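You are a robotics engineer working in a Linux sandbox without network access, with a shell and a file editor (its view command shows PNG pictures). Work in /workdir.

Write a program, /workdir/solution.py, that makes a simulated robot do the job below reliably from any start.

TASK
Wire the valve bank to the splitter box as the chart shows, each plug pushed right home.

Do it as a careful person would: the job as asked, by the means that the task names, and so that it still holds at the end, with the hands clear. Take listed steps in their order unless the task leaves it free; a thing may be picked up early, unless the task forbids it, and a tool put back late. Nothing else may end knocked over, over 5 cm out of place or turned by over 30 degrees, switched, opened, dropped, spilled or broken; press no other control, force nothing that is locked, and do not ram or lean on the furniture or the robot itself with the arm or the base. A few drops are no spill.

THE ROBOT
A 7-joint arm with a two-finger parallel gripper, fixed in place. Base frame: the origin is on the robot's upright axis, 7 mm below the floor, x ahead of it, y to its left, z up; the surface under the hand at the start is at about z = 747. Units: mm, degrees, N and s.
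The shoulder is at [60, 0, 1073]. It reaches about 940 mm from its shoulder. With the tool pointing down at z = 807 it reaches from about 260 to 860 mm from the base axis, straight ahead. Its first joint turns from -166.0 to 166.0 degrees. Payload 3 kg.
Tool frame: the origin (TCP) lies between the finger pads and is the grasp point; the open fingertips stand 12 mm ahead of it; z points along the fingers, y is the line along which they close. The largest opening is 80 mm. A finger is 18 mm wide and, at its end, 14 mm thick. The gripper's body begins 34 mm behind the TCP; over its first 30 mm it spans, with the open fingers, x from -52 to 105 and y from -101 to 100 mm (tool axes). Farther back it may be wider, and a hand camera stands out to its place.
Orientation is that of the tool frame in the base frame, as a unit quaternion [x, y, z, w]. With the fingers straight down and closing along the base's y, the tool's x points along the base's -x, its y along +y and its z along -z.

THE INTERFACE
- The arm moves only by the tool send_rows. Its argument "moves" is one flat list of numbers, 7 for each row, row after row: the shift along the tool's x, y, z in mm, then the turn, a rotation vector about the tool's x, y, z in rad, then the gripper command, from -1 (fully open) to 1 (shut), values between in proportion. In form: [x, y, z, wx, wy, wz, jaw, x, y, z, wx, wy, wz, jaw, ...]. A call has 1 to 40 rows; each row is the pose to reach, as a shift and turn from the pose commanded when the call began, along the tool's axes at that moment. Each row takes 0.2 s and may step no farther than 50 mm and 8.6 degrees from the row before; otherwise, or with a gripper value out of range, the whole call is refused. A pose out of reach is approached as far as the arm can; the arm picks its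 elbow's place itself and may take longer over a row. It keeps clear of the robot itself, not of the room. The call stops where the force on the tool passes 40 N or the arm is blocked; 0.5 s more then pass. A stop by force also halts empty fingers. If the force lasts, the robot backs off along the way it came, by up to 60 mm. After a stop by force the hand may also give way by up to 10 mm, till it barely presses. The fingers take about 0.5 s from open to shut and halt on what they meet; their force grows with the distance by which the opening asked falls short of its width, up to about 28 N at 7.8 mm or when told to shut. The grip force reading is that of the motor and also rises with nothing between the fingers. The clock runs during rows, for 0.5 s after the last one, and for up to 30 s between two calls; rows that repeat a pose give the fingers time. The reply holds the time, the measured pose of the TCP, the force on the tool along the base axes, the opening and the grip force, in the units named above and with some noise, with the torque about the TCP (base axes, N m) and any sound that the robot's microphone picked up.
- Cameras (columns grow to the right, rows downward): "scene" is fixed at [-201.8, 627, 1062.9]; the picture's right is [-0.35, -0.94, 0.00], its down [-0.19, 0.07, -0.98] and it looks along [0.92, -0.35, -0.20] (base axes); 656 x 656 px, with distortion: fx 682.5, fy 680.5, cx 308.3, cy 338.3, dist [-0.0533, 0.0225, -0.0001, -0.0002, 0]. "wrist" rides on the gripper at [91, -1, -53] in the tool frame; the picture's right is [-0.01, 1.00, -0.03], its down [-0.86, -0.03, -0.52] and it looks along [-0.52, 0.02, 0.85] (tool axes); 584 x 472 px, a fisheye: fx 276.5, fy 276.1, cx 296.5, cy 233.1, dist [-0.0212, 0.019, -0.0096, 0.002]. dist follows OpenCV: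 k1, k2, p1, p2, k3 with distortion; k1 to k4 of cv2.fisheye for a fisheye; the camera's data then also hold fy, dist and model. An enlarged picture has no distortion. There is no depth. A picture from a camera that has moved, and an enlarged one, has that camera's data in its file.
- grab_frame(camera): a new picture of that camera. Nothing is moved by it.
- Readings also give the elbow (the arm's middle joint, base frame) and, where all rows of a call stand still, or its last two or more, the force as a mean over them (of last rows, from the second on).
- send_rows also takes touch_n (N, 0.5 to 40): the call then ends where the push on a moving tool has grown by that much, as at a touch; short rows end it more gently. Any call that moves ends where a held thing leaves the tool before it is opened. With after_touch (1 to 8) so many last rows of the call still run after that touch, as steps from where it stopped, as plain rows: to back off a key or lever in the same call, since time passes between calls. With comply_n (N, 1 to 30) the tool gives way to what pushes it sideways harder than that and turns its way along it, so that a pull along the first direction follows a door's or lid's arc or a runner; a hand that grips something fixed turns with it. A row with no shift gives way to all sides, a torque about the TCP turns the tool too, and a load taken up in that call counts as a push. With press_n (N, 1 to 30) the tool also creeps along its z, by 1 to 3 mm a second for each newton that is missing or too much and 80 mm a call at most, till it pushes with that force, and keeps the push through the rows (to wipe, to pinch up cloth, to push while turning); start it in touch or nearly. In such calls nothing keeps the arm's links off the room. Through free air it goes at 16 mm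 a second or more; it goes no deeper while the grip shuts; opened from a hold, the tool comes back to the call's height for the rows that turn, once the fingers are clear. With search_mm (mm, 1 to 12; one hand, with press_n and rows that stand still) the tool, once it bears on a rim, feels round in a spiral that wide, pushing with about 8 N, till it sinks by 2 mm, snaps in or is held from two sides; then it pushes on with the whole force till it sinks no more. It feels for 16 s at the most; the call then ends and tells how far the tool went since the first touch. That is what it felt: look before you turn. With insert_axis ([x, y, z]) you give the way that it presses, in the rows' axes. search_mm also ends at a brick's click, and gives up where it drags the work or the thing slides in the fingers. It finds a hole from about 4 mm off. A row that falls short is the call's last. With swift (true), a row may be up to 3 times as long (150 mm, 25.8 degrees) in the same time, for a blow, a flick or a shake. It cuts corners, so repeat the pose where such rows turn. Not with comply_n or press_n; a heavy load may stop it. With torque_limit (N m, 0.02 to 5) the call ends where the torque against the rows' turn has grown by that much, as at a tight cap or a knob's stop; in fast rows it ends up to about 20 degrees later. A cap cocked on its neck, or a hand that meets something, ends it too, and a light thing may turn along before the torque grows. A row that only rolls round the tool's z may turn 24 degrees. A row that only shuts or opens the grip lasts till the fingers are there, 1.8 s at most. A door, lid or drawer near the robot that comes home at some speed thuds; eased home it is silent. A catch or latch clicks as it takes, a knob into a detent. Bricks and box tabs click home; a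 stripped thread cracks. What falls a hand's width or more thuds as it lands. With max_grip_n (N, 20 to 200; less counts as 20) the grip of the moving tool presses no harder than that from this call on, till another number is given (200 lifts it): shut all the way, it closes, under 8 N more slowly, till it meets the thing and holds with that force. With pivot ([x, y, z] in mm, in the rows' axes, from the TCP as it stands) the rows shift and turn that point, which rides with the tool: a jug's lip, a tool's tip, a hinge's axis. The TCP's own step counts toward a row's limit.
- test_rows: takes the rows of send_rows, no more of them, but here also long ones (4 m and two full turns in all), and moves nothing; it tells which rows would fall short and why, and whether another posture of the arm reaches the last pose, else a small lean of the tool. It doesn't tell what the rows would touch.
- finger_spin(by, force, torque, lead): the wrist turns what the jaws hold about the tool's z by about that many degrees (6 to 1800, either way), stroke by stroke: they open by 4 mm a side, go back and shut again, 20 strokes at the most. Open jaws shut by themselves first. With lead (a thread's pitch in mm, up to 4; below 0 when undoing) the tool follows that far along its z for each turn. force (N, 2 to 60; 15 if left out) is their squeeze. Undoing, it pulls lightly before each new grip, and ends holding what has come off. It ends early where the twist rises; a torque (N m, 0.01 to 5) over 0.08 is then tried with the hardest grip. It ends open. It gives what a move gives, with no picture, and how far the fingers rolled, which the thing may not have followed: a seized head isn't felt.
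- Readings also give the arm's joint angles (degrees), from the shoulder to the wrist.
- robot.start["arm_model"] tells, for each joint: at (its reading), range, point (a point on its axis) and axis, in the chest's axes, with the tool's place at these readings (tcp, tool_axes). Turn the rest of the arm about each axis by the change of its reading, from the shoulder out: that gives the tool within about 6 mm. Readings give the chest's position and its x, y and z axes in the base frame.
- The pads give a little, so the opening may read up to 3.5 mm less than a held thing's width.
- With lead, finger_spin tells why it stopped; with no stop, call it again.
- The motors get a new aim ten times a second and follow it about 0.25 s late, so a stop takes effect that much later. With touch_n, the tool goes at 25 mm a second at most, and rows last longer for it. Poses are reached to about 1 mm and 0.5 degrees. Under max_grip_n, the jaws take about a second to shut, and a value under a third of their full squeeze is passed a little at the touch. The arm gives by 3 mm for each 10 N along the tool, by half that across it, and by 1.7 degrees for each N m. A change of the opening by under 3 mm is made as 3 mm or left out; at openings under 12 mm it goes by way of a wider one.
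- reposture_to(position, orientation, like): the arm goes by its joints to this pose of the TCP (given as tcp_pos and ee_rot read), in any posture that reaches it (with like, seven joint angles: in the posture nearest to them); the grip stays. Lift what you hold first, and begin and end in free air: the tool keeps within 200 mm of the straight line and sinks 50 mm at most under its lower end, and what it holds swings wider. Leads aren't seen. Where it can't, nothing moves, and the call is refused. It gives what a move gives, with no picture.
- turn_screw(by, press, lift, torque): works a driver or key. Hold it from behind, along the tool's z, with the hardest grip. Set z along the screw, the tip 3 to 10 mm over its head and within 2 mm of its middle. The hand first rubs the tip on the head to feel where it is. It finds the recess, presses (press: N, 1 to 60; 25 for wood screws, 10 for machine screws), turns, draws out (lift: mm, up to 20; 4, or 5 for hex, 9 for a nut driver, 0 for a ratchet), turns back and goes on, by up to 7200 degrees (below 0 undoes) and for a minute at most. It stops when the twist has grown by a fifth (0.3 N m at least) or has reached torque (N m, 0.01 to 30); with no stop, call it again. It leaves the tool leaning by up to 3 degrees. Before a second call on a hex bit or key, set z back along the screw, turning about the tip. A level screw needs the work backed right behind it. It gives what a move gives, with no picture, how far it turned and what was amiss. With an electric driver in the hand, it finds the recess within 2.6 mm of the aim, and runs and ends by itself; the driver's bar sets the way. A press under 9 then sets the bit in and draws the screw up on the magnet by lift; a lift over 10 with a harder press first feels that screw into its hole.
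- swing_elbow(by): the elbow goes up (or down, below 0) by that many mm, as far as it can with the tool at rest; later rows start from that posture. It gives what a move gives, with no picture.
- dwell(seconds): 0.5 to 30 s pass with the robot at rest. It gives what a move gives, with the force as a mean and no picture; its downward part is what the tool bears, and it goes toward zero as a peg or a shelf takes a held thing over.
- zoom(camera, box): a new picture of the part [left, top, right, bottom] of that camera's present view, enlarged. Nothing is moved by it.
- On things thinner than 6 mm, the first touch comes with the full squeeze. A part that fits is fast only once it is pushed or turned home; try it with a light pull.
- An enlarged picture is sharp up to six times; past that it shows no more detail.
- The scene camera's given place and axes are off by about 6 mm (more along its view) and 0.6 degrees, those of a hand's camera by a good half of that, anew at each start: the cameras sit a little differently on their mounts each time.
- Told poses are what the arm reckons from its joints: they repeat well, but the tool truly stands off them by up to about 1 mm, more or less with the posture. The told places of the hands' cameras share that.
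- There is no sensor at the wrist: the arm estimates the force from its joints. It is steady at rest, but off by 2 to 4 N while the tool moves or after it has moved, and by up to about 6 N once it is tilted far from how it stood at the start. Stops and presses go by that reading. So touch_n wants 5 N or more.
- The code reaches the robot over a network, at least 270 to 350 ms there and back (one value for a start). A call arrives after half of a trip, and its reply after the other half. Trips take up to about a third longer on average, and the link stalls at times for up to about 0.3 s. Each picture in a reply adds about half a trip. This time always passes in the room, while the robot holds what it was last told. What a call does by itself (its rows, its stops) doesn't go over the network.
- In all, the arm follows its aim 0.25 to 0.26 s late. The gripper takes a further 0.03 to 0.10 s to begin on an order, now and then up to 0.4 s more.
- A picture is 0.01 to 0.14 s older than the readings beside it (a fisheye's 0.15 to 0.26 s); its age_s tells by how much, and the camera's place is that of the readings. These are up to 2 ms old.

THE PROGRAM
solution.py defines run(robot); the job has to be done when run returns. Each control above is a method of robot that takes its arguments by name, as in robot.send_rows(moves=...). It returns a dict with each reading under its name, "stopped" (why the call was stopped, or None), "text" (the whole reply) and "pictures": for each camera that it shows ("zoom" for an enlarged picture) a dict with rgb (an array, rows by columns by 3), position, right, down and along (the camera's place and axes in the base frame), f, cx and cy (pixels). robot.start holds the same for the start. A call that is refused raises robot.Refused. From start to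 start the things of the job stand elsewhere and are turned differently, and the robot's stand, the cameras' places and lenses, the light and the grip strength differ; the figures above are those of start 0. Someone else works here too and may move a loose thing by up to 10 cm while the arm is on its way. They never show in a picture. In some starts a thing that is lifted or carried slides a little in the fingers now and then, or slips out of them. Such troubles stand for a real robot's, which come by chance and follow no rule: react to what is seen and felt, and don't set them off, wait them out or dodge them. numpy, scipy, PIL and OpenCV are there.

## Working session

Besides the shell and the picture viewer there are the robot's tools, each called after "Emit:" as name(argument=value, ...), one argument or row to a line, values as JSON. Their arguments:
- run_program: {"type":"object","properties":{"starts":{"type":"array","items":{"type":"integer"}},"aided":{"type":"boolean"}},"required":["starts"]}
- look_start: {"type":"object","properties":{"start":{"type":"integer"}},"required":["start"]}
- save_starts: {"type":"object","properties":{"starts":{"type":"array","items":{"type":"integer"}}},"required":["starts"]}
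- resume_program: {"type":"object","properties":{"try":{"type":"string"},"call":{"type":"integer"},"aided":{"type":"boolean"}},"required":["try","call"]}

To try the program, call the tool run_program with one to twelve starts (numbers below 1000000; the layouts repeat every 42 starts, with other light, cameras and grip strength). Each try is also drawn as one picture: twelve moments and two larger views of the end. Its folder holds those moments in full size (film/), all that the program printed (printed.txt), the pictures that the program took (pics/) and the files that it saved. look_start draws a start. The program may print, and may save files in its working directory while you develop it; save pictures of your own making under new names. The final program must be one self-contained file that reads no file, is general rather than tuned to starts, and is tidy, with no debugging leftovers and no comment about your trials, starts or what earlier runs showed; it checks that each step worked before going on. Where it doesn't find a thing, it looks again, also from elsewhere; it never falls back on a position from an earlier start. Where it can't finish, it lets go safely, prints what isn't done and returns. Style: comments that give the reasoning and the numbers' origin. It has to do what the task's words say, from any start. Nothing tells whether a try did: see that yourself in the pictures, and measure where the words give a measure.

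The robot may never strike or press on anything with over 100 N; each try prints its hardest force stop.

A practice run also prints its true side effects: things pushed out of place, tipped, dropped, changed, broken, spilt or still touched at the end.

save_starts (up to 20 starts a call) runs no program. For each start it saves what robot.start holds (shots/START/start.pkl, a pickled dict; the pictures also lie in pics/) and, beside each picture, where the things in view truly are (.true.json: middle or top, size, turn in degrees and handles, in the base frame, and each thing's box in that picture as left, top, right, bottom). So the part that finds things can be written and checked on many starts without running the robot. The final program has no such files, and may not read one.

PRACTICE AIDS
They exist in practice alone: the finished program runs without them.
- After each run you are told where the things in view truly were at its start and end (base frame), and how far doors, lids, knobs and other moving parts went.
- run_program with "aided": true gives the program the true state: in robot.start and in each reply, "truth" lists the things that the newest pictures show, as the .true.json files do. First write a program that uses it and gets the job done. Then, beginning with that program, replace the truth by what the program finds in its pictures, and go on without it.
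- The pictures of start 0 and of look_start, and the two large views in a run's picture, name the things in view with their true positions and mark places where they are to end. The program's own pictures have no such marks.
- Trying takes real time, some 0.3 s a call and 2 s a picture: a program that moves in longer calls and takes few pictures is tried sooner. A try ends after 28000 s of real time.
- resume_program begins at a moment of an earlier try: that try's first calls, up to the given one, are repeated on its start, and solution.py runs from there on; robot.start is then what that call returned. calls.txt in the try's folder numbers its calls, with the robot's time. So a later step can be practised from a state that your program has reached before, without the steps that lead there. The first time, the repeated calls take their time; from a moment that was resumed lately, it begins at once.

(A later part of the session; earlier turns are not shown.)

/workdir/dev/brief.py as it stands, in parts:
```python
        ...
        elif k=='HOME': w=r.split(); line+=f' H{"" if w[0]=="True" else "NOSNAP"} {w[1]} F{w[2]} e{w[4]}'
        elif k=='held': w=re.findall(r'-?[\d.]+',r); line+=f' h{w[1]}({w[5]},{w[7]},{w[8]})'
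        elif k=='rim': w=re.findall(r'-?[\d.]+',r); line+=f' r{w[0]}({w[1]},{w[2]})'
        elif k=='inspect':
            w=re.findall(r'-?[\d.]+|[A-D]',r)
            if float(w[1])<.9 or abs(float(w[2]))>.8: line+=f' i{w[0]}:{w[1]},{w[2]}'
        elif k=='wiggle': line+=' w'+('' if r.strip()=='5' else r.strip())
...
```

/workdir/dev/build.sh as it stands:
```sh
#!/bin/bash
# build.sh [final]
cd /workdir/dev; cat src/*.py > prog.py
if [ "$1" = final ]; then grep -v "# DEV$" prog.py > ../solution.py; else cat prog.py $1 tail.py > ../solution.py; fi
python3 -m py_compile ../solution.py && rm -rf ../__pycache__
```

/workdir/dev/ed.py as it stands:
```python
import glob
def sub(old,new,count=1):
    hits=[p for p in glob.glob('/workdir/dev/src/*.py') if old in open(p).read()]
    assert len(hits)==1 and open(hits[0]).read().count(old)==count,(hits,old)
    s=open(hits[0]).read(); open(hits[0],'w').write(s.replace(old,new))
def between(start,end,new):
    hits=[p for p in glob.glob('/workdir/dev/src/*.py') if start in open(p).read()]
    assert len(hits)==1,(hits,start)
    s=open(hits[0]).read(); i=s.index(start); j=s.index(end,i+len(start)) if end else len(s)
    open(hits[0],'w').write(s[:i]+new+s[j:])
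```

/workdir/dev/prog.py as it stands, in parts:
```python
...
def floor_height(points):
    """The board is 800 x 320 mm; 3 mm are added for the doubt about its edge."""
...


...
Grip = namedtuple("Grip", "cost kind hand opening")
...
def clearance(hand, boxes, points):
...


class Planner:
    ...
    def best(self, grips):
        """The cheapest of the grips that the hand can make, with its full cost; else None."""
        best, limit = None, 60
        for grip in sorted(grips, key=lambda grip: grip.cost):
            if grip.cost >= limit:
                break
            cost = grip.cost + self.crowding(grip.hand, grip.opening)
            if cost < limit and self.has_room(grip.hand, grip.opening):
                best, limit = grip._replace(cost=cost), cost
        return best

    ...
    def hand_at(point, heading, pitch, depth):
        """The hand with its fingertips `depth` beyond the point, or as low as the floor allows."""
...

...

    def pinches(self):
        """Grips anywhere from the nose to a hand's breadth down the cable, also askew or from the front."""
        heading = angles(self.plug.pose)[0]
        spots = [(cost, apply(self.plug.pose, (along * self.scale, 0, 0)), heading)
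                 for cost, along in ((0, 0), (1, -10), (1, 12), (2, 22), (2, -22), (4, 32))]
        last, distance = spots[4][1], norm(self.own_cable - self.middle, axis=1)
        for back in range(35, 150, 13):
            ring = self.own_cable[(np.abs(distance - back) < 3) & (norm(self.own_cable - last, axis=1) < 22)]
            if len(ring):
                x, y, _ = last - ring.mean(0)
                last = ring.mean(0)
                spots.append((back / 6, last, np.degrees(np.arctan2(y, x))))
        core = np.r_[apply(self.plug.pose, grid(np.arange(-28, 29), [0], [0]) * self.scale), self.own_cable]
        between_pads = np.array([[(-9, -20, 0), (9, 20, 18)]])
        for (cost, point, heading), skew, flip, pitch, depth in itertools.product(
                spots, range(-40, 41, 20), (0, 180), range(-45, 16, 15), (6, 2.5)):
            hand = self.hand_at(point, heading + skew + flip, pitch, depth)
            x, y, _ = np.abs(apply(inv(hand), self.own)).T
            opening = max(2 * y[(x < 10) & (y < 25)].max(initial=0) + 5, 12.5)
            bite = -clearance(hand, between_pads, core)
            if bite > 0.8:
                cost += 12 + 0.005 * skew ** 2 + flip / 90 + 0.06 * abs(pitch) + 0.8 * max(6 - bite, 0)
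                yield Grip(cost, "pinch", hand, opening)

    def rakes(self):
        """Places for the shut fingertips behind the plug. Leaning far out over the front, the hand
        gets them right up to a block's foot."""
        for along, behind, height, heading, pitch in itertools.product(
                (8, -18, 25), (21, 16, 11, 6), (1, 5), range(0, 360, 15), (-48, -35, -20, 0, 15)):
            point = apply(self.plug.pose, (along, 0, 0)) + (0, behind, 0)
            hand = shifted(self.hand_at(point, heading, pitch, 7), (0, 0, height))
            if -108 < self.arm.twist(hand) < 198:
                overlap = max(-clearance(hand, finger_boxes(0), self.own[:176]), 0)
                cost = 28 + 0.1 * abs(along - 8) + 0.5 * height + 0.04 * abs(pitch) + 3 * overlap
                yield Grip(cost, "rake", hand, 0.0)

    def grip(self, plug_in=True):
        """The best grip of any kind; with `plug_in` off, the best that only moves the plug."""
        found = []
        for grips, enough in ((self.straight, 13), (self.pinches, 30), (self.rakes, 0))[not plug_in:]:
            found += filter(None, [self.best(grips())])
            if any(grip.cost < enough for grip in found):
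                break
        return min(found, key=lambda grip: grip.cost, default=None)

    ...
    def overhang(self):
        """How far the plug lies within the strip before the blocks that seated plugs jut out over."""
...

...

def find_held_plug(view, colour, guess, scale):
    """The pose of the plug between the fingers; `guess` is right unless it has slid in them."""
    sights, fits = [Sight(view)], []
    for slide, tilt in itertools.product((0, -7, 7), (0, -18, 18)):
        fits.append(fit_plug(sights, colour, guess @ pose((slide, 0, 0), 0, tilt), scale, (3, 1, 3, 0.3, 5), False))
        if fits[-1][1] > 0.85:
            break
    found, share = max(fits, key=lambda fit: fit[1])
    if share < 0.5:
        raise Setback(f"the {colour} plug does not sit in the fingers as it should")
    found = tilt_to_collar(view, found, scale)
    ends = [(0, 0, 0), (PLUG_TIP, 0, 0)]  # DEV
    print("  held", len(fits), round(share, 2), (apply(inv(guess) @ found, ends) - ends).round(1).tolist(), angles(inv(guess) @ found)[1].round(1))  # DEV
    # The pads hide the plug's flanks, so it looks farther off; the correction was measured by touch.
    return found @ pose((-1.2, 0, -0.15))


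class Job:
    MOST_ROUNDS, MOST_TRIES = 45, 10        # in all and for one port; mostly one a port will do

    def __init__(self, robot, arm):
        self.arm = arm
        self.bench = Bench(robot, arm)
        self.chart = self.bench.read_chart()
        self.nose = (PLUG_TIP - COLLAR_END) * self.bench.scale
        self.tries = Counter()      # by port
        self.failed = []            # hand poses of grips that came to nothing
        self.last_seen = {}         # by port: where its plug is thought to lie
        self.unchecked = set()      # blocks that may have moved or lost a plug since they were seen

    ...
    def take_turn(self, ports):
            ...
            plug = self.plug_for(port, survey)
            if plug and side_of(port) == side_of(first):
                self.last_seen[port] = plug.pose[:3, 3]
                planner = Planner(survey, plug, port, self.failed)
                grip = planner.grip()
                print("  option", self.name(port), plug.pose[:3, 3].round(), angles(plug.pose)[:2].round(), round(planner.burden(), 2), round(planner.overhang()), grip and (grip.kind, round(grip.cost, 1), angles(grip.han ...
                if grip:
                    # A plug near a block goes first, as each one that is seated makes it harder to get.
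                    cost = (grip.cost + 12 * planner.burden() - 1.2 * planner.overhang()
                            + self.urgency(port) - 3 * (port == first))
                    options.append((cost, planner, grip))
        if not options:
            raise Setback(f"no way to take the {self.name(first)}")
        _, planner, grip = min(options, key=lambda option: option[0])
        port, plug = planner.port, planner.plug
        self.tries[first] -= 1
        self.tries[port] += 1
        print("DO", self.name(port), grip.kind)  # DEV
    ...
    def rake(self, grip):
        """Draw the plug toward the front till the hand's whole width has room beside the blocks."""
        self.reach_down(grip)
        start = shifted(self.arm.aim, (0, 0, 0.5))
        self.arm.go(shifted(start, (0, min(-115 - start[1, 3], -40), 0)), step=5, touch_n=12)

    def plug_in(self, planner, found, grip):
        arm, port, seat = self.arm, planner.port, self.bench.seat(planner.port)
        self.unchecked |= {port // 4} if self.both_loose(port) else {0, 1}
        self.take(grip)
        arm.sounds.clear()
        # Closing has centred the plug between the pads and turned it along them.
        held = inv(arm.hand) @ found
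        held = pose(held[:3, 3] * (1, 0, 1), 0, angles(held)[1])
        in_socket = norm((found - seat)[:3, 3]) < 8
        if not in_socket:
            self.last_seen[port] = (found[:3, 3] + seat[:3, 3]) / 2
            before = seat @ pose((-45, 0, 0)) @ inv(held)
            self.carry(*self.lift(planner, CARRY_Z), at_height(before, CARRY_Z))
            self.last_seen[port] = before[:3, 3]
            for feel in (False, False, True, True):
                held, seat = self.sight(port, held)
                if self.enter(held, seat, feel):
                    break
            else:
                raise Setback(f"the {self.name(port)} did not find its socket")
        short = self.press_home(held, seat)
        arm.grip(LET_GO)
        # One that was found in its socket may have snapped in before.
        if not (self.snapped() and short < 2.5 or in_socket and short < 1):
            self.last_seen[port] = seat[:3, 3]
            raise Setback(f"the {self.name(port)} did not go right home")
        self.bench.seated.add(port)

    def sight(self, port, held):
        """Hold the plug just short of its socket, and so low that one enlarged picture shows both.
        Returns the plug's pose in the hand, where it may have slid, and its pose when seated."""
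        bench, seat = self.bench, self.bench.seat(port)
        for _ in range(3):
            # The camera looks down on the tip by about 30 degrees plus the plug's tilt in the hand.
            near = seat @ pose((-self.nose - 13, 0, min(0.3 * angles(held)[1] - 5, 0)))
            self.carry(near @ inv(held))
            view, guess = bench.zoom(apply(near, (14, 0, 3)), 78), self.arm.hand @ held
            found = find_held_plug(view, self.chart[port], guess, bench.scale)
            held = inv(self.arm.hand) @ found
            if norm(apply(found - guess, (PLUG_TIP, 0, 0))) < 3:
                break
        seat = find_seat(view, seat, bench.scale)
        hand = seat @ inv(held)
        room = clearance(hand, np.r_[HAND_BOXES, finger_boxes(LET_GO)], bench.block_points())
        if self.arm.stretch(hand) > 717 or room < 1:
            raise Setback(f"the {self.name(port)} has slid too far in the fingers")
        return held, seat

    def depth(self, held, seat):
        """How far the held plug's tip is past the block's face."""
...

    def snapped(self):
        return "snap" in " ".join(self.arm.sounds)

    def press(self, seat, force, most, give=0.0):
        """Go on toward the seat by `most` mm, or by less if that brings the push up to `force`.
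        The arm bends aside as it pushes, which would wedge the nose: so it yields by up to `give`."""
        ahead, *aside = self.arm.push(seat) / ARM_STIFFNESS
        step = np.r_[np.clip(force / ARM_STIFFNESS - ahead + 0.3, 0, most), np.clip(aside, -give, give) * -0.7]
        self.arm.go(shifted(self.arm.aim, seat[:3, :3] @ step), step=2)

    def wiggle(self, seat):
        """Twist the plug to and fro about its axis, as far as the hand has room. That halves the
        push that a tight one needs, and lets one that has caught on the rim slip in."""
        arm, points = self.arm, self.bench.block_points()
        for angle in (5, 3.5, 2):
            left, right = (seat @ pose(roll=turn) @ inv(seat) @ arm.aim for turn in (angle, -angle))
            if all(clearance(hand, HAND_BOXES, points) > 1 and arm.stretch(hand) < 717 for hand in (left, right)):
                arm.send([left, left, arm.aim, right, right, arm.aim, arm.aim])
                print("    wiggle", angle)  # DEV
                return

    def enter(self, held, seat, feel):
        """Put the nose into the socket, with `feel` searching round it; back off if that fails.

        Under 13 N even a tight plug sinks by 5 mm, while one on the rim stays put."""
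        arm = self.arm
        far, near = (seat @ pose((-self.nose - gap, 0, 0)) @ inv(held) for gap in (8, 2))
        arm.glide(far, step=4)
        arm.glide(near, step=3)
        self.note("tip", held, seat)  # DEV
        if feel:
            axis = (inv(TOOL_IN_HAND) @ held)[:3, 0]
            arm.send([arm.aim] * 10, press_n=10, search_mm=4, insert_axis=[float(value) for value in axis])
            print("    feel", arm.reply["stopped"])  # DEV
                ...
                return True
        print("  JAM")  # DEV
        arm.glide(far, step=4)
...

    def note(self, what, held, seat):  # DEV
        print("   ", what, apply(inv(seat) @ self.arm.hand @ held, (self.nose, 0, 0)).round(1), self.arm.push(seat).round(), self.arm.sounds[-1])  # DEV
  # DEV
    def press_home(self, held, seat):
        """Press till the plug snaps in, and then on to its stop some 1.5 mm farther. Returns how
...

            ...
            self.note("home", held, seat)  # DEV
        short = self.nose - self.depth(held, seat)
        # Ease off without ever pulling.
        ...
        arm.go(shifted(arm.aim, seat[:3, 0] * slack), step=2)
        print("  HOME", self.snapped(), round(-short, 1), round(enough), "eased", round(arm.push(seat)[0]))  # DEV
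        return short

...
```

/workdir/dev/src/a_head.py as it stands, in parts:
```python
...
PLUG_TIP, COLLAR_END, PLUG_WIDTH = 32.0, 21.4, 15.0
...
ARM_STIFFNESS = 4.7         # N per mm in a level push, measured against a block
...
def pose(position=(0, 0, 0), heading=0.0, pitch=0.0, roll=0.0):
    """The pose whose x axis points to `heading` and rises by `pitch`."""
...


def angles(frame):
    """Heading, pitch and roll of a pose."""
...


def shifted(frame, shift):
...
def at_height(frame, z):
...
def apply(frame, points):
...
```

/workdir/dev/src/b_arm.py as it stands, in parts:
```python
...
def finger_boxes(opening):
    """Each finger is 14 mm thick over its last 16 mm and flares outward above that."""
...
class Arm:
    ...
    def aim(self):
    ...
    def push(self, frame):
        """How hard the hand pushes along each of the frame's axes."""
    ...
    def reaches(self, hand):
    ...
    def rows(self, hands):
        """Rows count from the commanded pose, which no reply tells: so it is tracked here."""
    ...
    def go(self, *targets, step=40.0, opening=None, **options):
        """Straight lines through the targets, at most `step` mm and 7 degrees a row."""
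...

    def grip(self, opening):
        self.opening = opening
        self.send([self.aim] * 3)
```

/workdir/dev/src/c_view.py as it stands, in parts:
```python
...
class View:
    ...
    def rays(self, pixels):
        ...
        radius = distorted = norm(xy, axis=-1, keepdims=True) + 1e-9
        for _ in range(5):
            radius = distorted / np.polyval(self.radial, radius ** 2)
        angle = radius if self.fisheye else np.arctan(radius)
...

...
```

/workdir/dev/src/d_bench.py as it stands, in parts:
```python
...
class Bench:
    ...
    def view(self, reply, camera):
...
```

View /tmp/m.png

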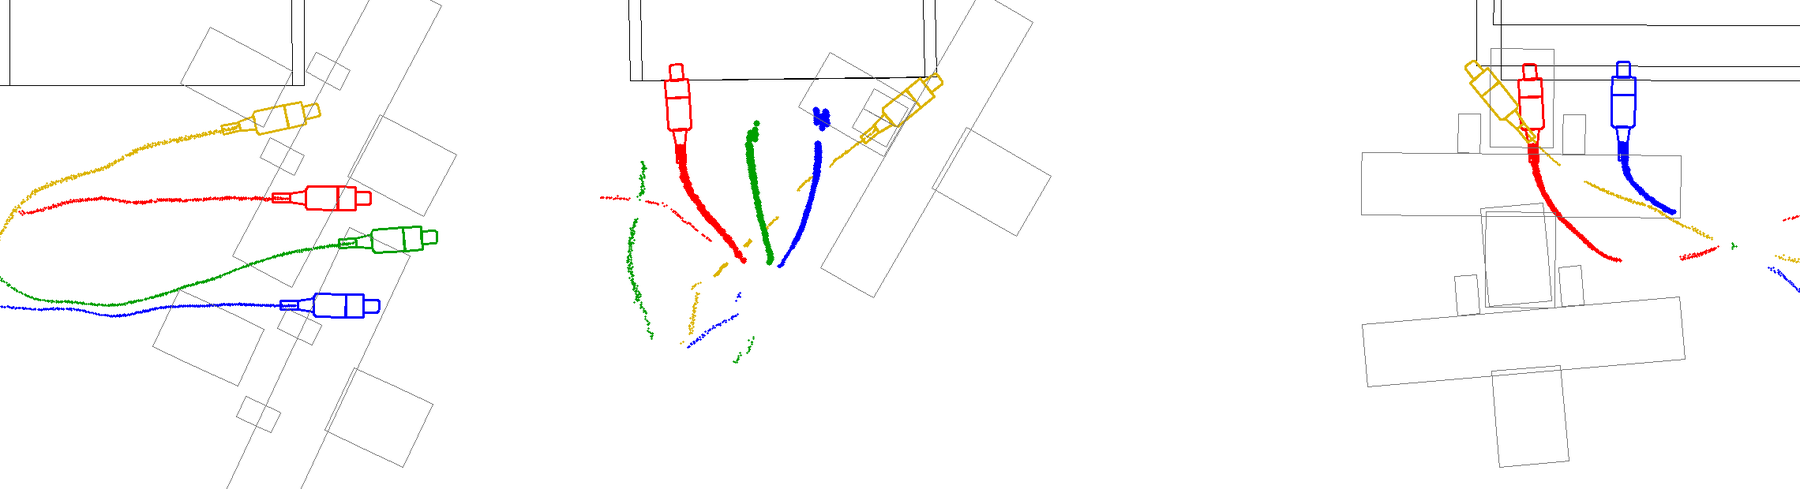

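```bash
cd /workdir/dev; cat > e.py <<'E'
from ed import *
between('''    def pinches(self):''','''        core = np.r_''','''    def spots(self):
        """Places along the lead, each with its direction there and a cost for its distance."""
        heading = angles(self.plug.pose)[0]
        for cost, along in ((0, 0), (1, -10), (1, 12), (2, 22), (2, -22), (4, 32)):
            yield cost, apply(self.plug.pose, (along * self.scale, 0, 0)), heading
        distance = norm(self.own_cable - self.middle, axis=1)
        left = self.own_cable[distance.argsort()[:np.sum(distance < 190)]]
        while len(left):
            near = norm(left - left[0], axis=1) < 15
            middle = left[near].mean(0)
            if norm(middle - left[0]) > 3:      # long enough to show a direction
                x, y, _ = middle - left[0]
                yield norm(middle - self.middle) / 6, middle, np.degrees(np.arctan2(-y, -x))
            left = left[~near]

    def pinches(self):
        """Grips anywhere on the plug or its cable, also askew or from the front."""
        tip = apply(self.plug.pose, (PLUG_TIP * self.scale, 0, 0))
''')
sub('''                spots, range(-40, 41, 20), (0, 180), range(-45, 16, 15), (6, 2.5)):
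''','''                self.spots(), range(-40, 41, 20), (0, 180), range(-45, 16, 15), (6, 2.5)):
            if norm(point - tip) < 0.4 * abs(skew):
                continue        # one finger would pass the tip and the other squeeze it out
''')
between('''        """Places for the shut fingertips''','''    def grip(self, plug_in''','''        """Places for the shut fingertips behind the plug or its cable. Leaning far out over the
        front, the hand gets them right up to a block's foot."""
        for (cost, point, _), behind, height, heading, pitch in itertools.product(
                itertools.islice(self.spots(), 11), (21, 14, 7), (0, 4), range(0, 360, 15), (-48, -35, -20, 0, 15)):
            hand = shifted(self.hand_at(point + (0, behind, 0), heading, pitch, 7), (0, 0, height))
            if self.arm.reaches(hand) and height < point[2] - floor_height(point):
                overlap = max(-clearance(hand, finger_boxes(0), self.own[::3]), 0)
                yield Grip(26 + cost + 0.5 * height + 0.04 * abs(pitch) + 3 * overlap, "rake", hand, 0.0)

''')
between('''    def grip(self, plug_in=True):''','''            found += filter''','''    def grip(self):
        """The best grip of any kind, or None."""
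        found = []
        for grips, enough in ((self.straight, 13), (self.pinches, 26), (self.rakes, 0)):
''')
sub('best, limit = None, 60','best, limit = None, 100')
sub('''- 1.2 * planner.overhang()
''','''- 4 * min(planner.overhang(), 20)
''')
sub('''        start = shifted(self.arm.aim, (0, 0, 0.5))
''','''        # Fingers that came down on top of the plug bear on it with some 5 N, to drag it along.
        start = at_height(self.arm.aim, max(grip.hand[2, 3], self.arm.aim[2, 3] - 1.5))
''')
between('''    def grip(self, opening):''','''@@@''' and '','''    def grip(self, opening):
        """The fingertips swing on arcs, and the arm makes up for that with some lag: so the
        fingers move by steps, lest they press on the floor."""
        moves = []
        for self.opening in np.linspace(self.width, opening, int(abs(opening - self.width) / 14) + 2)[1:]:
            if self.opening > 12 or self.opening == opening:
                moves += self.rows([self.aim])
        self.reply = self.robot.send_rows(moves=moves + self.rows([self.aim] * 2))


''')
# held
between('''def find_held_plug(''','''    sights, fits =''','''def find_held_plug(view, colour, guess, scale, doubt):
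    """The pose of the plug between the fingers; `guess` is right unless it has slid in them. Along
    the line of sight, a shift of less than `doubt` mm is put down to the fit and left out."""
''')
between('''    # The pads hide the plug's flanks''','''class Job''','''    # The pads hide the plug's flanks, so it looks farther off; the correction was measured by touch.
    found = found @ pose((-1.2, 0, -0.3))
    slide, line = (inv(guess) @ found)[0, 3], apply(found, (COLLAR_END, 0, PLUG_WIDTH / 2)) - view.position
    return shifted(found, -line * slide / (line @ guess[:3, 0])) if abs(slide) < doubt else found


''')
sub('''            for feel in (False, False, True, True):
                held, seat = self.sight(port, held)
''','''            for doubt, feel in ((4, False), (0, False), (0, True), (0, True)):
                held, seat = self.sight(port, held, doubt)
''')
sub('def sight(self, port, held):','def sight(self, port, held, doubt):')
sub('guess, bench.scale)\n            held','guess, bench.scale, doubt)\n            held')
between('''        for _ in range(5):
            if arm.push(seat)[0] > 10:''','''        print("  JAM")''','''        for _ in range(7):
            self.press(seat, 13, 3)
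            self.note("push", held, seat)  # DEV
            if self.depth(held, seat) > 3.5:
                return True
''')
between('''    def press(self, seat, force''','''    def wiggle''','''    def press(self, seat, force, most, give=0.0):
        """Go on toward the seat by `most` mm, or by less if that brings the push up to `force`.
        The arm bends aside as it pushes, which would wedge the nose: so it yields by up to `give`.
        True if the plug resisted, and so was wiggled as well."""
        ahead, *aside = self.arm.push(seat) / ARM_STIFFNESS
        step = np.r_[np.clip(force / ARM_STIFFNESS - ahead + 0.3, 0, most), np.clip(aside, -give, give) * -0.7]
        self.arm.go(shifted(self.arm.aim, seat[:3, :3] @ step), step=2)
        resists = self.arm.push(seat)[0] > 10.5
        if resists:
            self.wiggle(seat)
        return resists

''')
between('''    def press_home(self, held, seat):''','''        short = self.nose - self.depth''','''    def press_home(self, port, held, seat):
        """Press till the plug snaps in, and on till it stands at its stop, some 1.5 mm farther.
        Returns how far short of its seat it seems to end.

        The blocks may slide from 16 N on, so the push rises only as far as it has to. Going on
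        3 mm past the seat would only mean that the block or the grip is sliding."""
        arm = self.arm
        for force in [14] * 8 + [17] * 3 + [21, 21, 25, 25, 29, 29]:
            before, latched = self.depth(held, seat), port in self.latched
            resists = self.press(seat, force, 1.8, give=0.8)
            self.note("home", held, seat)  # DEV
            if "snap" in " ".join(arm.sounds):
                self.latched.add(port)
            if latched and resists and self.depth(held, seat) < before + 0.6 or self.depth(held, seat) > self.nose + 3:
                break
''')
sub('''print("  HOME", self.snapped(), round(-short, 1), round(enough)''','''print("  HOME", port in self.latched, round(-short, 1), force''')
between('''    def snapped(self):''','''    def press(self''','')
sub('short = self.press_home(held, seat)','short = self.press_home(port, held, seat)')
sub('''        # One that was found in its socket may have snapped in before.
        if not (self.snapped() and short < 2.5 or in_socket and short < 1):''','''        # Without a snap, only a second push with a fresh grip is believed.
        if not (port in self.latched and short < 2.5 or in_socket and short < 1):''')
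sub('''        in_socket = norm((found - seat)[:3, 3]) < 8
''','''        in_socket = norm((found - seat)[:3, 3]) < 8
        if not in_socket or (inv(seat) @ found)[0, 3] < -2.5:
            self.latched.discard(port)
''')
sub('''        self.unchecked = set() ''','''        self.latched = set()        # ports at which the plug was heard to snap in
        self.unchecked = set() ''')
sub('''self.arm.push(seat).round(), self.arm.sounds[-1])  # DEV''','''self.arm.push(seat).round(), "".join(self.arm.sounds[-2:]))  # DEV''')
E
python3 e.py; ./build.sh; tail -22 src/b_arm.py; python3 pl.py 019_start12:85:y 019_start12:377:y 016_start12:351:y 016_start13:58:y 016_start13:283:y 019_start12:345:y
```

```text
            return False
        self.checks, self.idle_force = min(self.checks + 1, 5), self.force
        error = inv(self.commanded) @ self.measured()
        self.commanded = self.commanded @ pose(error[:3, 3] / self.checks, *angles(error) / self.checks)
        return True

    def travel(self, target, opening=None):
        """Bring the empty hand to a pose, or as near as it reaches, by way of the travel height."""
        if self.aim[2, 3] < TRAVEL_Z - 2:
            self.glide(at_height(self.aim, TRAVEL_Z), step=25)
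        return self.glide(self.within_reach(target), opening=opening)

    def grip(self, opening):
        """The fingertips swing on arcs, and the arm makes up for that with some lag: so the
        fingers move by steps, lest they press on the floor."""
        moves = []
        for self.opening in np.linspace(self.width, opening, int(abs(opening - self.width) / 14) + 2)[1:]:
            if self.opening > 12 or self.opening == opening:
                moves += self.rows([self.aim])
        self.reply = self.robot.send_rows(moves=moves + self.rows([self.aim] * 2))


019_start12:85:y [236.22 -25.82   7.29] ('pinch', np.float64(41.6), array([-103.35,   -5.49,   -4.03]), array([61.78, 15.  ,  0.  ]), np.float64(22.731739064633416)) 26.1
019_start12:377:y [235.11 -18.75   7.29] ('pinch', np.float64(37.7), array([-152.94,   -6.53,    4.15]), array([42.48, -0.  ,  0.  ]), 12.5) 17.0
016_start12:351:y [-256.58  -14.27    7.29] ('pinch', np.float64(43.8), array([-130.43,  -39.2 ,   -2.95]), array([114.8,  15. ,   0. ]), np.float64(24.694389918234833)) 16.5
016_start13:58:y [243.23 -20.98   7.45] ('pinch', np.float64(30.2), array([-87.48, -20.02,  -4.19]), array([75.7, 15. , -0. ]), 12.5) 9.8
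016_start13:283:y [251.43 -48.04   7.45] ('rake', 30.6, array([-12.76,  20.86,  -0.19]), array([105.,  15.,   0.]), 0.0) 4.9
019_start12:345:y [231.06 -10.53   7.29] ('pinch', np.float64(41.1), array([-134.51,  -39.66,   -1.74]), array([-138.14,  -30.  ,    0.  ]), 12.5) 35.2
```

View /tmp/m.png

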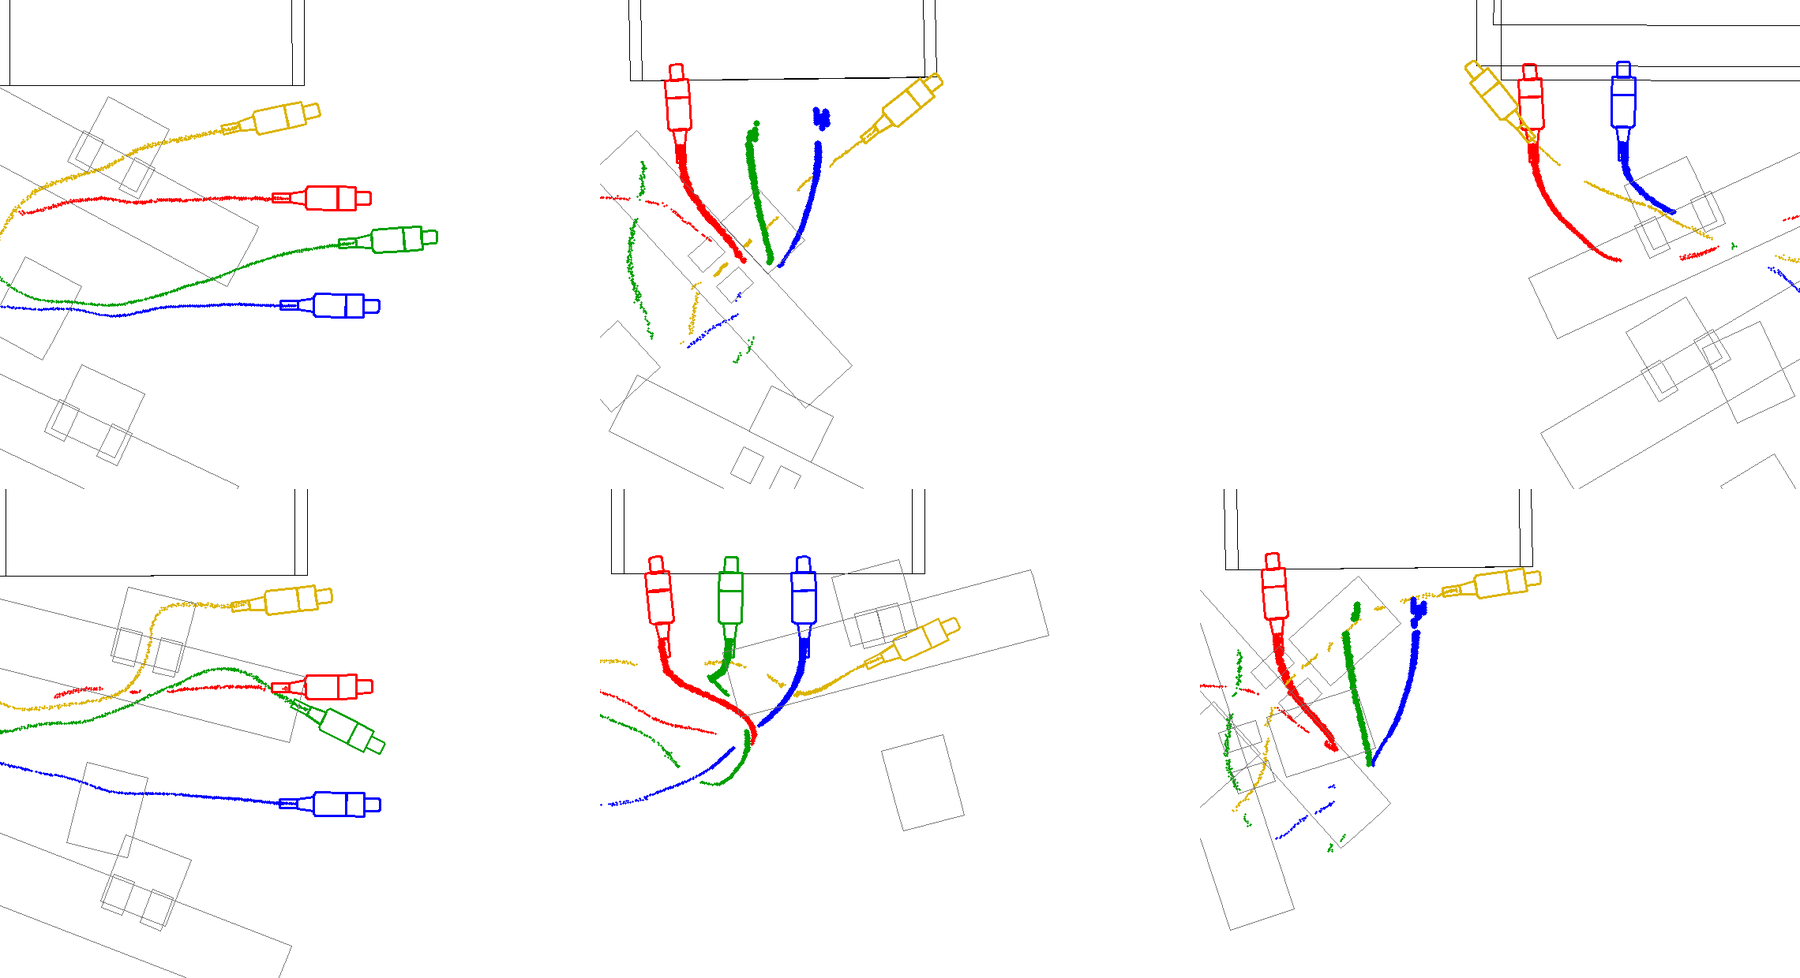

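Emit:
run_program(
  starts=[12,13,7,8,9,11],
  aided=true,
)

```text
start 12: the program ran to its end; ended at 695 s after 366 calls; force stops 0; side effects: none; picture: runs/020_start12/film.png
truly, at the start (base frame, mm): yellow lead middle [609.0, -167.0, 757.0]; yellow plug middle [645.0, 70.0, 759.0], turned -66.0 degrees; yellow plug middle [666.0, -431.0, 758.0], turned 167.0 degrees; red lead middle [603.0, -169.0, 754.0]; red plug middle [586.0, 125.0, 758.0], turned 3.0 degrees; red plug middle [619.0, -462.0, 758.0], turned -177.0 degrees; green lead middle [572.0, -225.0, 754.0]; green plug middle [539.0, 38.0, 759.0], turned 5.0 degrees; green plug middle [588.0, -505.0, 758.0], turned 180.0 degrees; blue lead middle [534.0, -180.0, 754.0]; blue plug middle [541.0, 101.0, 758.0], turned -29.0 degrees; blue plug middle [551.0, -471.0, 758.0], turned -177.0 degrees; wiring board middle [679.0, -184.0, 747.0], turned -87.0 degrees; valve bank middle [710.0, -32.0, 787.0], turned -87.0 degrees; splitter box middle [727.0, -342.0, 786.0], turned -87.0 degrees
truly, at the end (base frame, mm): yellow lead middle [541.0, -245.0, 767.0]; yellow plug middle [657.0, -65.0, 799.0], turned -87.0 degrees; yellow plug middle [676.0, -412.0, 800.0], turned -87.0 degrees; red lead middle [587.0, -157.0, 772.0]; red plug middle [650.0, 52.0, 800.0], turned 94.0 degrees; red plug middle [668.0, -279.0, 800.0], turned -85.0 degrees; green lead middle [607.0, -263.0, 774.0]; green plug middle [660.0, -123.0, 800.0], turned -87.0 degrees; green plug middle [671.0, -323.0, 800.0], turned -86.0 degrees; blue lead middle [542.0, -198.0, 767.0]; blue plug middle [653.0, -7.0, 800.0], turned -86.0 degrees; blue plug middle [673.0, -368.0, 800.0], turned -87.0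 degrees; splitter box middle [730.0, -342.0, 786.0], turned -87.0 degrees; wiring board middle [681.0, -184.0, 747.0], turned -87.0 degrees; wiring chart middle [951.0, -169.0, 871.0], turned -87.0 degrees; valve bank middle [713.0, -32.0, 787.0], turned -87.0 degrees
[366] All eight plugs are home.

start 13: the program ran to its end; ended at 698 s after 375 calls; force stops 0; side effects: none; picture: runs/020_start13/film.png
truly, at the start (base frame, mm): yellow lead middle [589.0, 461.0, 751.0]; yellow plug middle [407.0, 636.0, 753.0], turned 3.0 degrees; yellow plug middle [807.0, 336.0, 753.0], turned -123.0 degrees; red lead middle [563.0, 462.0, 749.0]; red plug middle [334.0, 647.0, 753.0], turned 51.0 degrees; red plug middle [792.0, 277.0, 753.0], turned -130.0 degrees; green lead middle [576.0, 426.0, 750.0]; green plug middle [344.0, 596.0, 753.0], turned 51.0 degrees; green plug middle [784.0, 251.0, 755.0], turned -157.0 degrees; blue lead middle [547.0, 419.0, 751.0]; blue plug middle [313.0, 566.0, 753.0], turned 52.0 degrees; blue plug middle [753.0, 221.0, 753.0], turned -129.0 degrees
truly, at the end (base frame, mm): yellow lead middle [574.0, 371.0, 762.0]; yellow plug middle [522.0, 571.0, 795.0], turned -39.0 degrees; yellow plug middle [793.0, 351.0, 796.0], turned -39.0 degrees; red lead middle [543.0, 444.0, 771.0]; red plug middle [430.0, 646.0, 795.0], turned -39.0 degrees; red plug middle [687.0, 436.0, 796.0], turned -37.0 degrees; green lead middle [576.0, 414.0, 769.0]; green plug middle [568.0, 533.0, 796.0], turned -40.0 degrees; green plug middle [722.0, 408.0, 795.0], turned -37.0 degrees; blue lead middle [537.0, 404.0, 762.0]; blue plug middle [476.0, 608.0, 795.0], turned -39.0 degrees; blue plug middle [757.0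, 380.0, 795.0], turned -40.0 degrees; valve bank middle [536.0, 635.0, 783.0], turned -39.0 degrees; wiring board middle [627.0, 510.0, 742.0], turned -39.0 degrees; wiring chart middle [807.0, 724.0, 874.0], turned -39.0 degrees; splitter box middle [777.0, 440.0, 782.0], turned -39.0 degrees
[375] All eight plugs are home.

start 7: the program ran to its end; ended at 612 s after 335 calls; force stops 0; side effects: none; picture: runs/020_start7/film.png
truly, at the start (base frame, mm): yellow lead middle [565.0, 462.0, 758.0]; yellow plug middle [344.0, 654.0, 762.0], turned 49.0 degrees; yellow plug middle [786.0, 270.0, 762.0], turned -131.0 degrees; red lead middle [508.0, 461.0, 758.0]; red plug middle [295.0, 652.0, 762.0], turned 53.0 degrees; red plug middle [723.0, 283.0, 762.0], turned -102.0 degrees; green lead middle [516.0, 427.0, 758.0]; green plug middle [300.0, 602.0, 762.0], turned 64.0 degrees; green plug middle [730.0, 264.0, 762.0], turned -94.0 degrees; blue lead middle [492.0, 414.0, 758.0]; blue plug middle [269.0, 586.0, 762.0], turned 56.0 degrees; blue plug middle [697.0, 212.0, 762.0], turned -131.0 degrees
truly, at the end (base frame, mm): yellow lead middle [527.0, 394.0, 772.0]; yellow plug middle [481.0, 573.0, 801.0], turned -41.0 degrees; yellow plug middle [742.0, 346.0, 802.0], turned -41.0 degrees; red lead middle [492.0, 466.0, 775.0]; red plug middle [396.0, 647.0, 802.0], turned 174.0 degrees; red plug middle [645.0, 430.0, 802.0], turned -40.0 degrees; green lead middle [534.0, 443.0, 774.0]; green plug middle [522.0, 537.0, 802.0], turned -42.0 degrees; green plug middle [678.0, 402.0, 802.0], turned 140.0 degrees; blue lead middle [508.0, 423.0, 776.0]; blue plug middle [438.0, 610.0, 802.0], turned -42.0 degrees;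 blue plug middle [710.0, 374.0, 802.0], turned -40.0 degrees; valve bank middle [496.0, 634.0, 790.0], turned -41.0 degrees; wiring board middle [583.0, 505.0, 751.0], turned -41.0 degrees; wiring chart middle [798.0, 693.0, 881.0], turned -42.0 degrees; splitter box middle [730.0, 430.0, 789.0], turned -41.0 degrees
[335] All eight plugs are home.

start 8: the program ran to its end; ended at 720 s after 364 calls; force stops 0; side effects: none; picture: runs/020_start8/film.png
truly, at the start (base frame, mm): yellow lead middle [633.0, 335.0, 757.0]; yellow plug middle [437.0, 555.0, 762.0], turned 42.0 degrees; yellow plug middle [829.0, 115.0, 762.0], turned -138.0 degrees; red lead middle [580.0, 360.0, 760.0]; red plug middle [383.0, 554.0, 762.0], turned 43.0 degrees; red plug middle [743.0, 153.0, 763.0], turned -109.0 degrees; green lead middle [587.0, 283.0, 757.0]; green plug middle [405.0, 479.0, 762.0], turned 17.0 degrees; green plug middle [771.0, 84.0, 762.0], turned -105.0 degrees; blue lead middle [536.0, 289.0, 757.0]; blue plug middle [340.0, 509.0, 762.0], turned 42.0 degrees; blue plug middle [732.0, 69.0, 762.0], turned -138.0 degrees
truly, at the end (base frame, mm): yellow lead middle [585.0, 253.0, 780.0]; yellow plug middle [560.0, 451.0, 805.0], turned -49.0 degrees; yellow plug middle [793.0, 190.0, 805.0], turned -49.0 degrees; red lead middle [521.0, 341.0, 780.0]; red plug middle [480.0, 542.0, 805.0], turned -151.0 degrees; red plug middle [701.0, 294.0, 805.0], turned 132.0 degrees; green lead middle [589.0, 289.0, 780.0]; green plug middle [600.0, 406.0, 805.0], turned -49.0 degrees; green plug middle [731.0, 260.0, 805.0], turned -49.0 degrees; blue lead middle [559.0, 289.0, 783.0]; blue plug middle [520.0, 496.0, 805.0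], turned -49.0 degrees; blue plug middle [762.0, 225.0, 805.0], turned -48.0 degrees; splitter box middle [792.0, 282.0, 791.0], turned -48.0 degrees; wiring board middle [655.0, 375.0, 750.0], turned -48.0 degrees; wiring chart middle [878.0, 541.0, 872.0], turned -49.0 degrees; valve bank middle [585.0, 514.0, 792.0], turned -48.0 degrees
[364] All eight plugs are home.

start 9: the program ran to its end; ended at 666 s after 359 calls; force stops 0; side effects: none; picture: runs/020_start9/film.png
truly, at the start (base frame, mm): yellow lead middle [616.0, 452.0, 745.0]; yellow plug middle [402.0, 656.0, 750.0], turned 46.0 degrees; yellow plug middle [831.0, 247.0, 750.0], turned -134.0 degrees; red lead middle [568.0, 451.0, 745.0]; red plug middle [353.0, 655.0, 750.0], turned 46.0 degrees; red plug middle [782.0, 247.0, 750.0], turned -134.0 degrees; green lead middle [582.0, 404.0, 745.0]; green plug middle [364.0, 600.0, 750.0], turned 48.0 degrees; green plug middle [788.0, 194.0, 750.0], turned -133.0 degrees; blue lead middle [543.0, 428.0, 747.0]; blue plug middle [310.0, 603.0, 750.0], turned 46.0 degrees; blue plug middle [725.0, 210.0, 750.0], turned -157.0 degrees
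truly, at the end (base frame, mm): yellow lead middle [571.0, 387.0, 765.0]; yellow plug middle [534.0, 558.0, 796.0], turned -44.0 degrees; yellow plug middle [789.0, 316.0, 796.0], turned -43.0 degrees; red lead middle [559.0, 457.0, 764.0]; red plug middle [441.0, 647.0, 796.0], turned -141.0 degrees; red plug middle [683.0, 416.0, 796.0], turned -41.0 degrees; green lead middle [564.0, 404.0, 762.0]; green plug middle [580.0, 514.0, 796.0], turned -44.0 degrees; green plug middle [718.0, 383.0, 795.0], turned -44.0 degrees; blue lead middle [566.0, 428.0, 772.0]; blue plug middle [488.0, 602.0, 795.0], turned -44.0 degrees; blue plug middle [754.0, 349.0, 796.0], turned -43.0 degrees; splitter box middle [780.0, 412.0, 781.0], turned -44.0 degrees; wiring board middle [636.0, 494.0, 738.0], turned -44.0 degrees; wiring chart middle [834.0, 700.0, 875.0], turned -44.0 degrees; valve bank middle [555.0, 626.0, 782.0], turned -44.0 degrees
[359] All eight plugs are home.

start 11: the program ran to its end; ended at 795 s after 398 calls; force stops 0; side effects: none; picture: runs/020_start11/film.png
truly, at the start (base frame, mm): yellow lead middle [588.0, -206.0, 761.0]; yellow plug middle [602.0, 75.0, 764.0], turned -1.0 degrees; yellow plug middle [599.0, -476.0, 764.0], turned -156.0 degrees; red lead middle [567.0, -197.0, 759.0]; red plug middle [575.0, 84.0, 764.0], turned -15.0 degrees; red plug middle [562.0, -482.0, 764.0], turned 178.0 degrees; green lead middle [538.0, -212.0, 759.0]; green plug middle [534.0, 71.0, 764.0], turned 2.0 degrees; green plug middle [533.0, -495.0, 764.0], turned 171.0 degrees; blue lead middle [517.0, -203.0, 761.0]; blue plug middle [509.0, 70.0, 764.0], turned 21.0 degrees; blue plug middle [494.0, -486.0, 764.0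], turned 178.0 degrees
truly, at the end (base frame, mm): yellow lead middle [572.0, -252.0, 777.0]; yellow plug middle [621.0, -88.0, 809.0], turned -92.0 degrees; yellow plug middle [618.0, -440.0, 809.0], turned -91.0 degrees; red lead middle [553.0, -180.0, 779.0]; red plug middle [623.0, 38.0, 809.0], turned -91.0 degrees; red plug middle [620.0, -295.0, 809.0], turned -90.0 degrees; green lead middle [543.0, -224.0, 778.0]; green plug middle [621.0, -151.0, 809.0], turned -92.0 degrees; green plug middle [619.0, -343.0, 810.0], turned -89.0 degrees; blue lead middle [522.0, -215.0, 776.0]; blue plug middle [622.0, -25.0, 809.0], turned -91.0 degrees; blue plug middle [619.0, -391.0, 809.0], turned -91.0 degrees; valve bank middle [685.0, -57.0, 795.0], turned -91.0 degrees; wiring board middle [643.0, -207.0, 752.0], turned -91.0 degrees; wiring chart middle [921.0, -209.0, 889.0], turned -92.0 degrees; splitter box middle [682.0, -368.0, 794.0], turned -91.0 degrees
[398] All eight plugs are home.
```

```bash
cd /workdir/dev; sed -i "s/line+=f' h{w\[1\]}({w\[5\]},{w\[7\]},{w\[8\]})'/line+=f' h{w[1]}({w[5]},{w[7]},{w[8]})' if float(w[1])<.93 or abs(float(w[5])-1.5)>2.5 or abs(float(w[8]))>3.5 else ''/; s/line+=f' r{w\[0\]}({w\[1\]},{w\[2\]})'/line+=f' r{w[0]}({w[1]},{w[2]})' if float(w[0])<.3 or max(abs(float(w[1])),abs(float(w[2])))>.9 else ''/; s/abs(float(w\[2\]))>.8/abs(float(w[2]))>1.1/" brief.py; python3 brief.py 020 | cut -c1-300
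```

```text
== 020_start11
 calibrated 38 38 [-2.54 1.51 -0.56 -0.04 0.09 -0.28] 1.054 [160. 40.] -0.01
28 y3 pinch
44 y3 strai h1.0(1.9,-3.0,-3.8) w w w w w H -0.7 F14 e6
81 b2 pinch
97 b2 strai w w w w w H -0.4 F14 e3
134 g4 pinch
150 yD pinch
166 bC strai w w w H -0.2 F14 e3
202 gB pinch
218 rA strai w3.5 w w w3.5 w w H 0.0 F14 e4
257 g4 strai w w H -0.8 F14 e-1
291 gB strai w w w w H -0.4 F14 e5
329 r1 strai w w w H -0.7 F14 e5
365 yD strai w w w H -0.4 F14 e-2 All eight plugs are home.
== 020_start12
 calibrated 38 38 [3.88 0.04 -2.61 -0.11 0.1 -0.43] 0.972 [160. 39.9] 0.04
28 y3 pinch
44 g4 strai h1.0(3.8,-1.5,3.7) w w w w H 0.5 F14 e2
79 yD pinch HIDDEN
95 rA strai w w H -1.2 F14 e1
126 gB strai w w w H -0.7 F14 e3
161 b2 strai w w w w w H 1.1 F14 e1
197 y3 strai w w w w w H 1.5 F14 e1
233 bC strai w w w H 0.4 F14 e2
269 r1 strai w w w H -0.3 F14 e4
303 yD pinch
319 yD pinch
335 yD strai w w w w H 0.3 F14 e2 All eight plugs are home.
== 020_start13
 calibrated 39 39 [-0.35 0.11 1.9 0.29 0.19 -0.15] 0.994 [160.1 40.] 0.02
28 y3 pinch
44 g4 strai w w H 0.6 F14 e5
77 yD pinch
93 gB strai w H 0.1 F14 e6
126 bC strai w H -0.8 F14 e3
157 rA pinch
173 rA strai w w H -0.4 F14 e4
205 b2 strai w w w w w H 0.7 F14 e1
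244 y3 strai w w w w H -0.8 F14 e4
277 r1 strai w w w w H -0.1 F14 e4
313 yD pinch
329 yD pinch
345 yD strai w w H 0.5 F14 e5 All eight plugs are home.
== 020_start7
 calibrated 39 39 [0.56 0.71 -6.15 -0.4 0.04 -0.3] 0.93 [159.7 39.9] 0.01
28 y3 strai w w w w w w w H 0.0 F14 e2
67 g4 strai w w w w H -0.1 F14 e6
101 gB strai w H -0.2 F14 e4
133 bC strai w w H -0.2 F14 e2
165 rA pinch
181 rA strai w w H -0.1 F14 e2
213 b2 strai w w w w w H 0.4 F14 e1
251 yD pinch
267 r1 strai w w H 0.1 F14 e2
302 yD strai w w w w H 0.6 F14 e4 i3:1.0,-1.2 All eight plugs are home.
== 020_start8
 calibrated 39 39 [-2.53 -0.62 -3. 0.1 0.21 -0.01] 1.01 [160.1 40.] 0.02
28 y3 pinch
44 b2 strai w w w w w H -1.1 F14 e3
78 r1 strai w w w w w H -0.2 F14 e3
114 g4 pinch
130 yD strai h1.0(2.0,0.7,4.9) w H -1.0 F14 e2
161 gB pinch
177 bC strai w w w w H 0.7 F14 e1
215 gB strai h1.0(0.0,1.6,3.7) w w w H 1.1 F14 e4
249 rA pinch
265 y3 strai w H -0.7 F14 e3
299 g4 strai h1.0(1.6,1.3,4.3) w w H -0.9 F14 e4
333 rA strai w w w H -1.1 F14 e1 All eight plugs are home.
== 020_start9
 calibrated 39 39 [-1.02 -1.77 -5.84 0.19 -0.21 -0.07] 1.067 [159.9 39.9] 0.02
28 y3 pinch
44 b2 strai w w H 0.5 F14 e5
78 g4 pinch
94 yD pinch
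110 gB strai w w w H 0.6 F14 e3
145 bC strai w w H -0.5 F14 e2
180 rA strai w w w w2 H 0.1 F14 e5
215 g4 strai w H -0.0 F14 e3
249 y3 strai h1.0(1.7,2.7,5.5) w w w w w w H 2.1 F14 e2
289 r1 strai w w w H 0.7 F14 e3
326 yD strai w w w w w H 0.0 F14 e3 All eight plugs are home.
```

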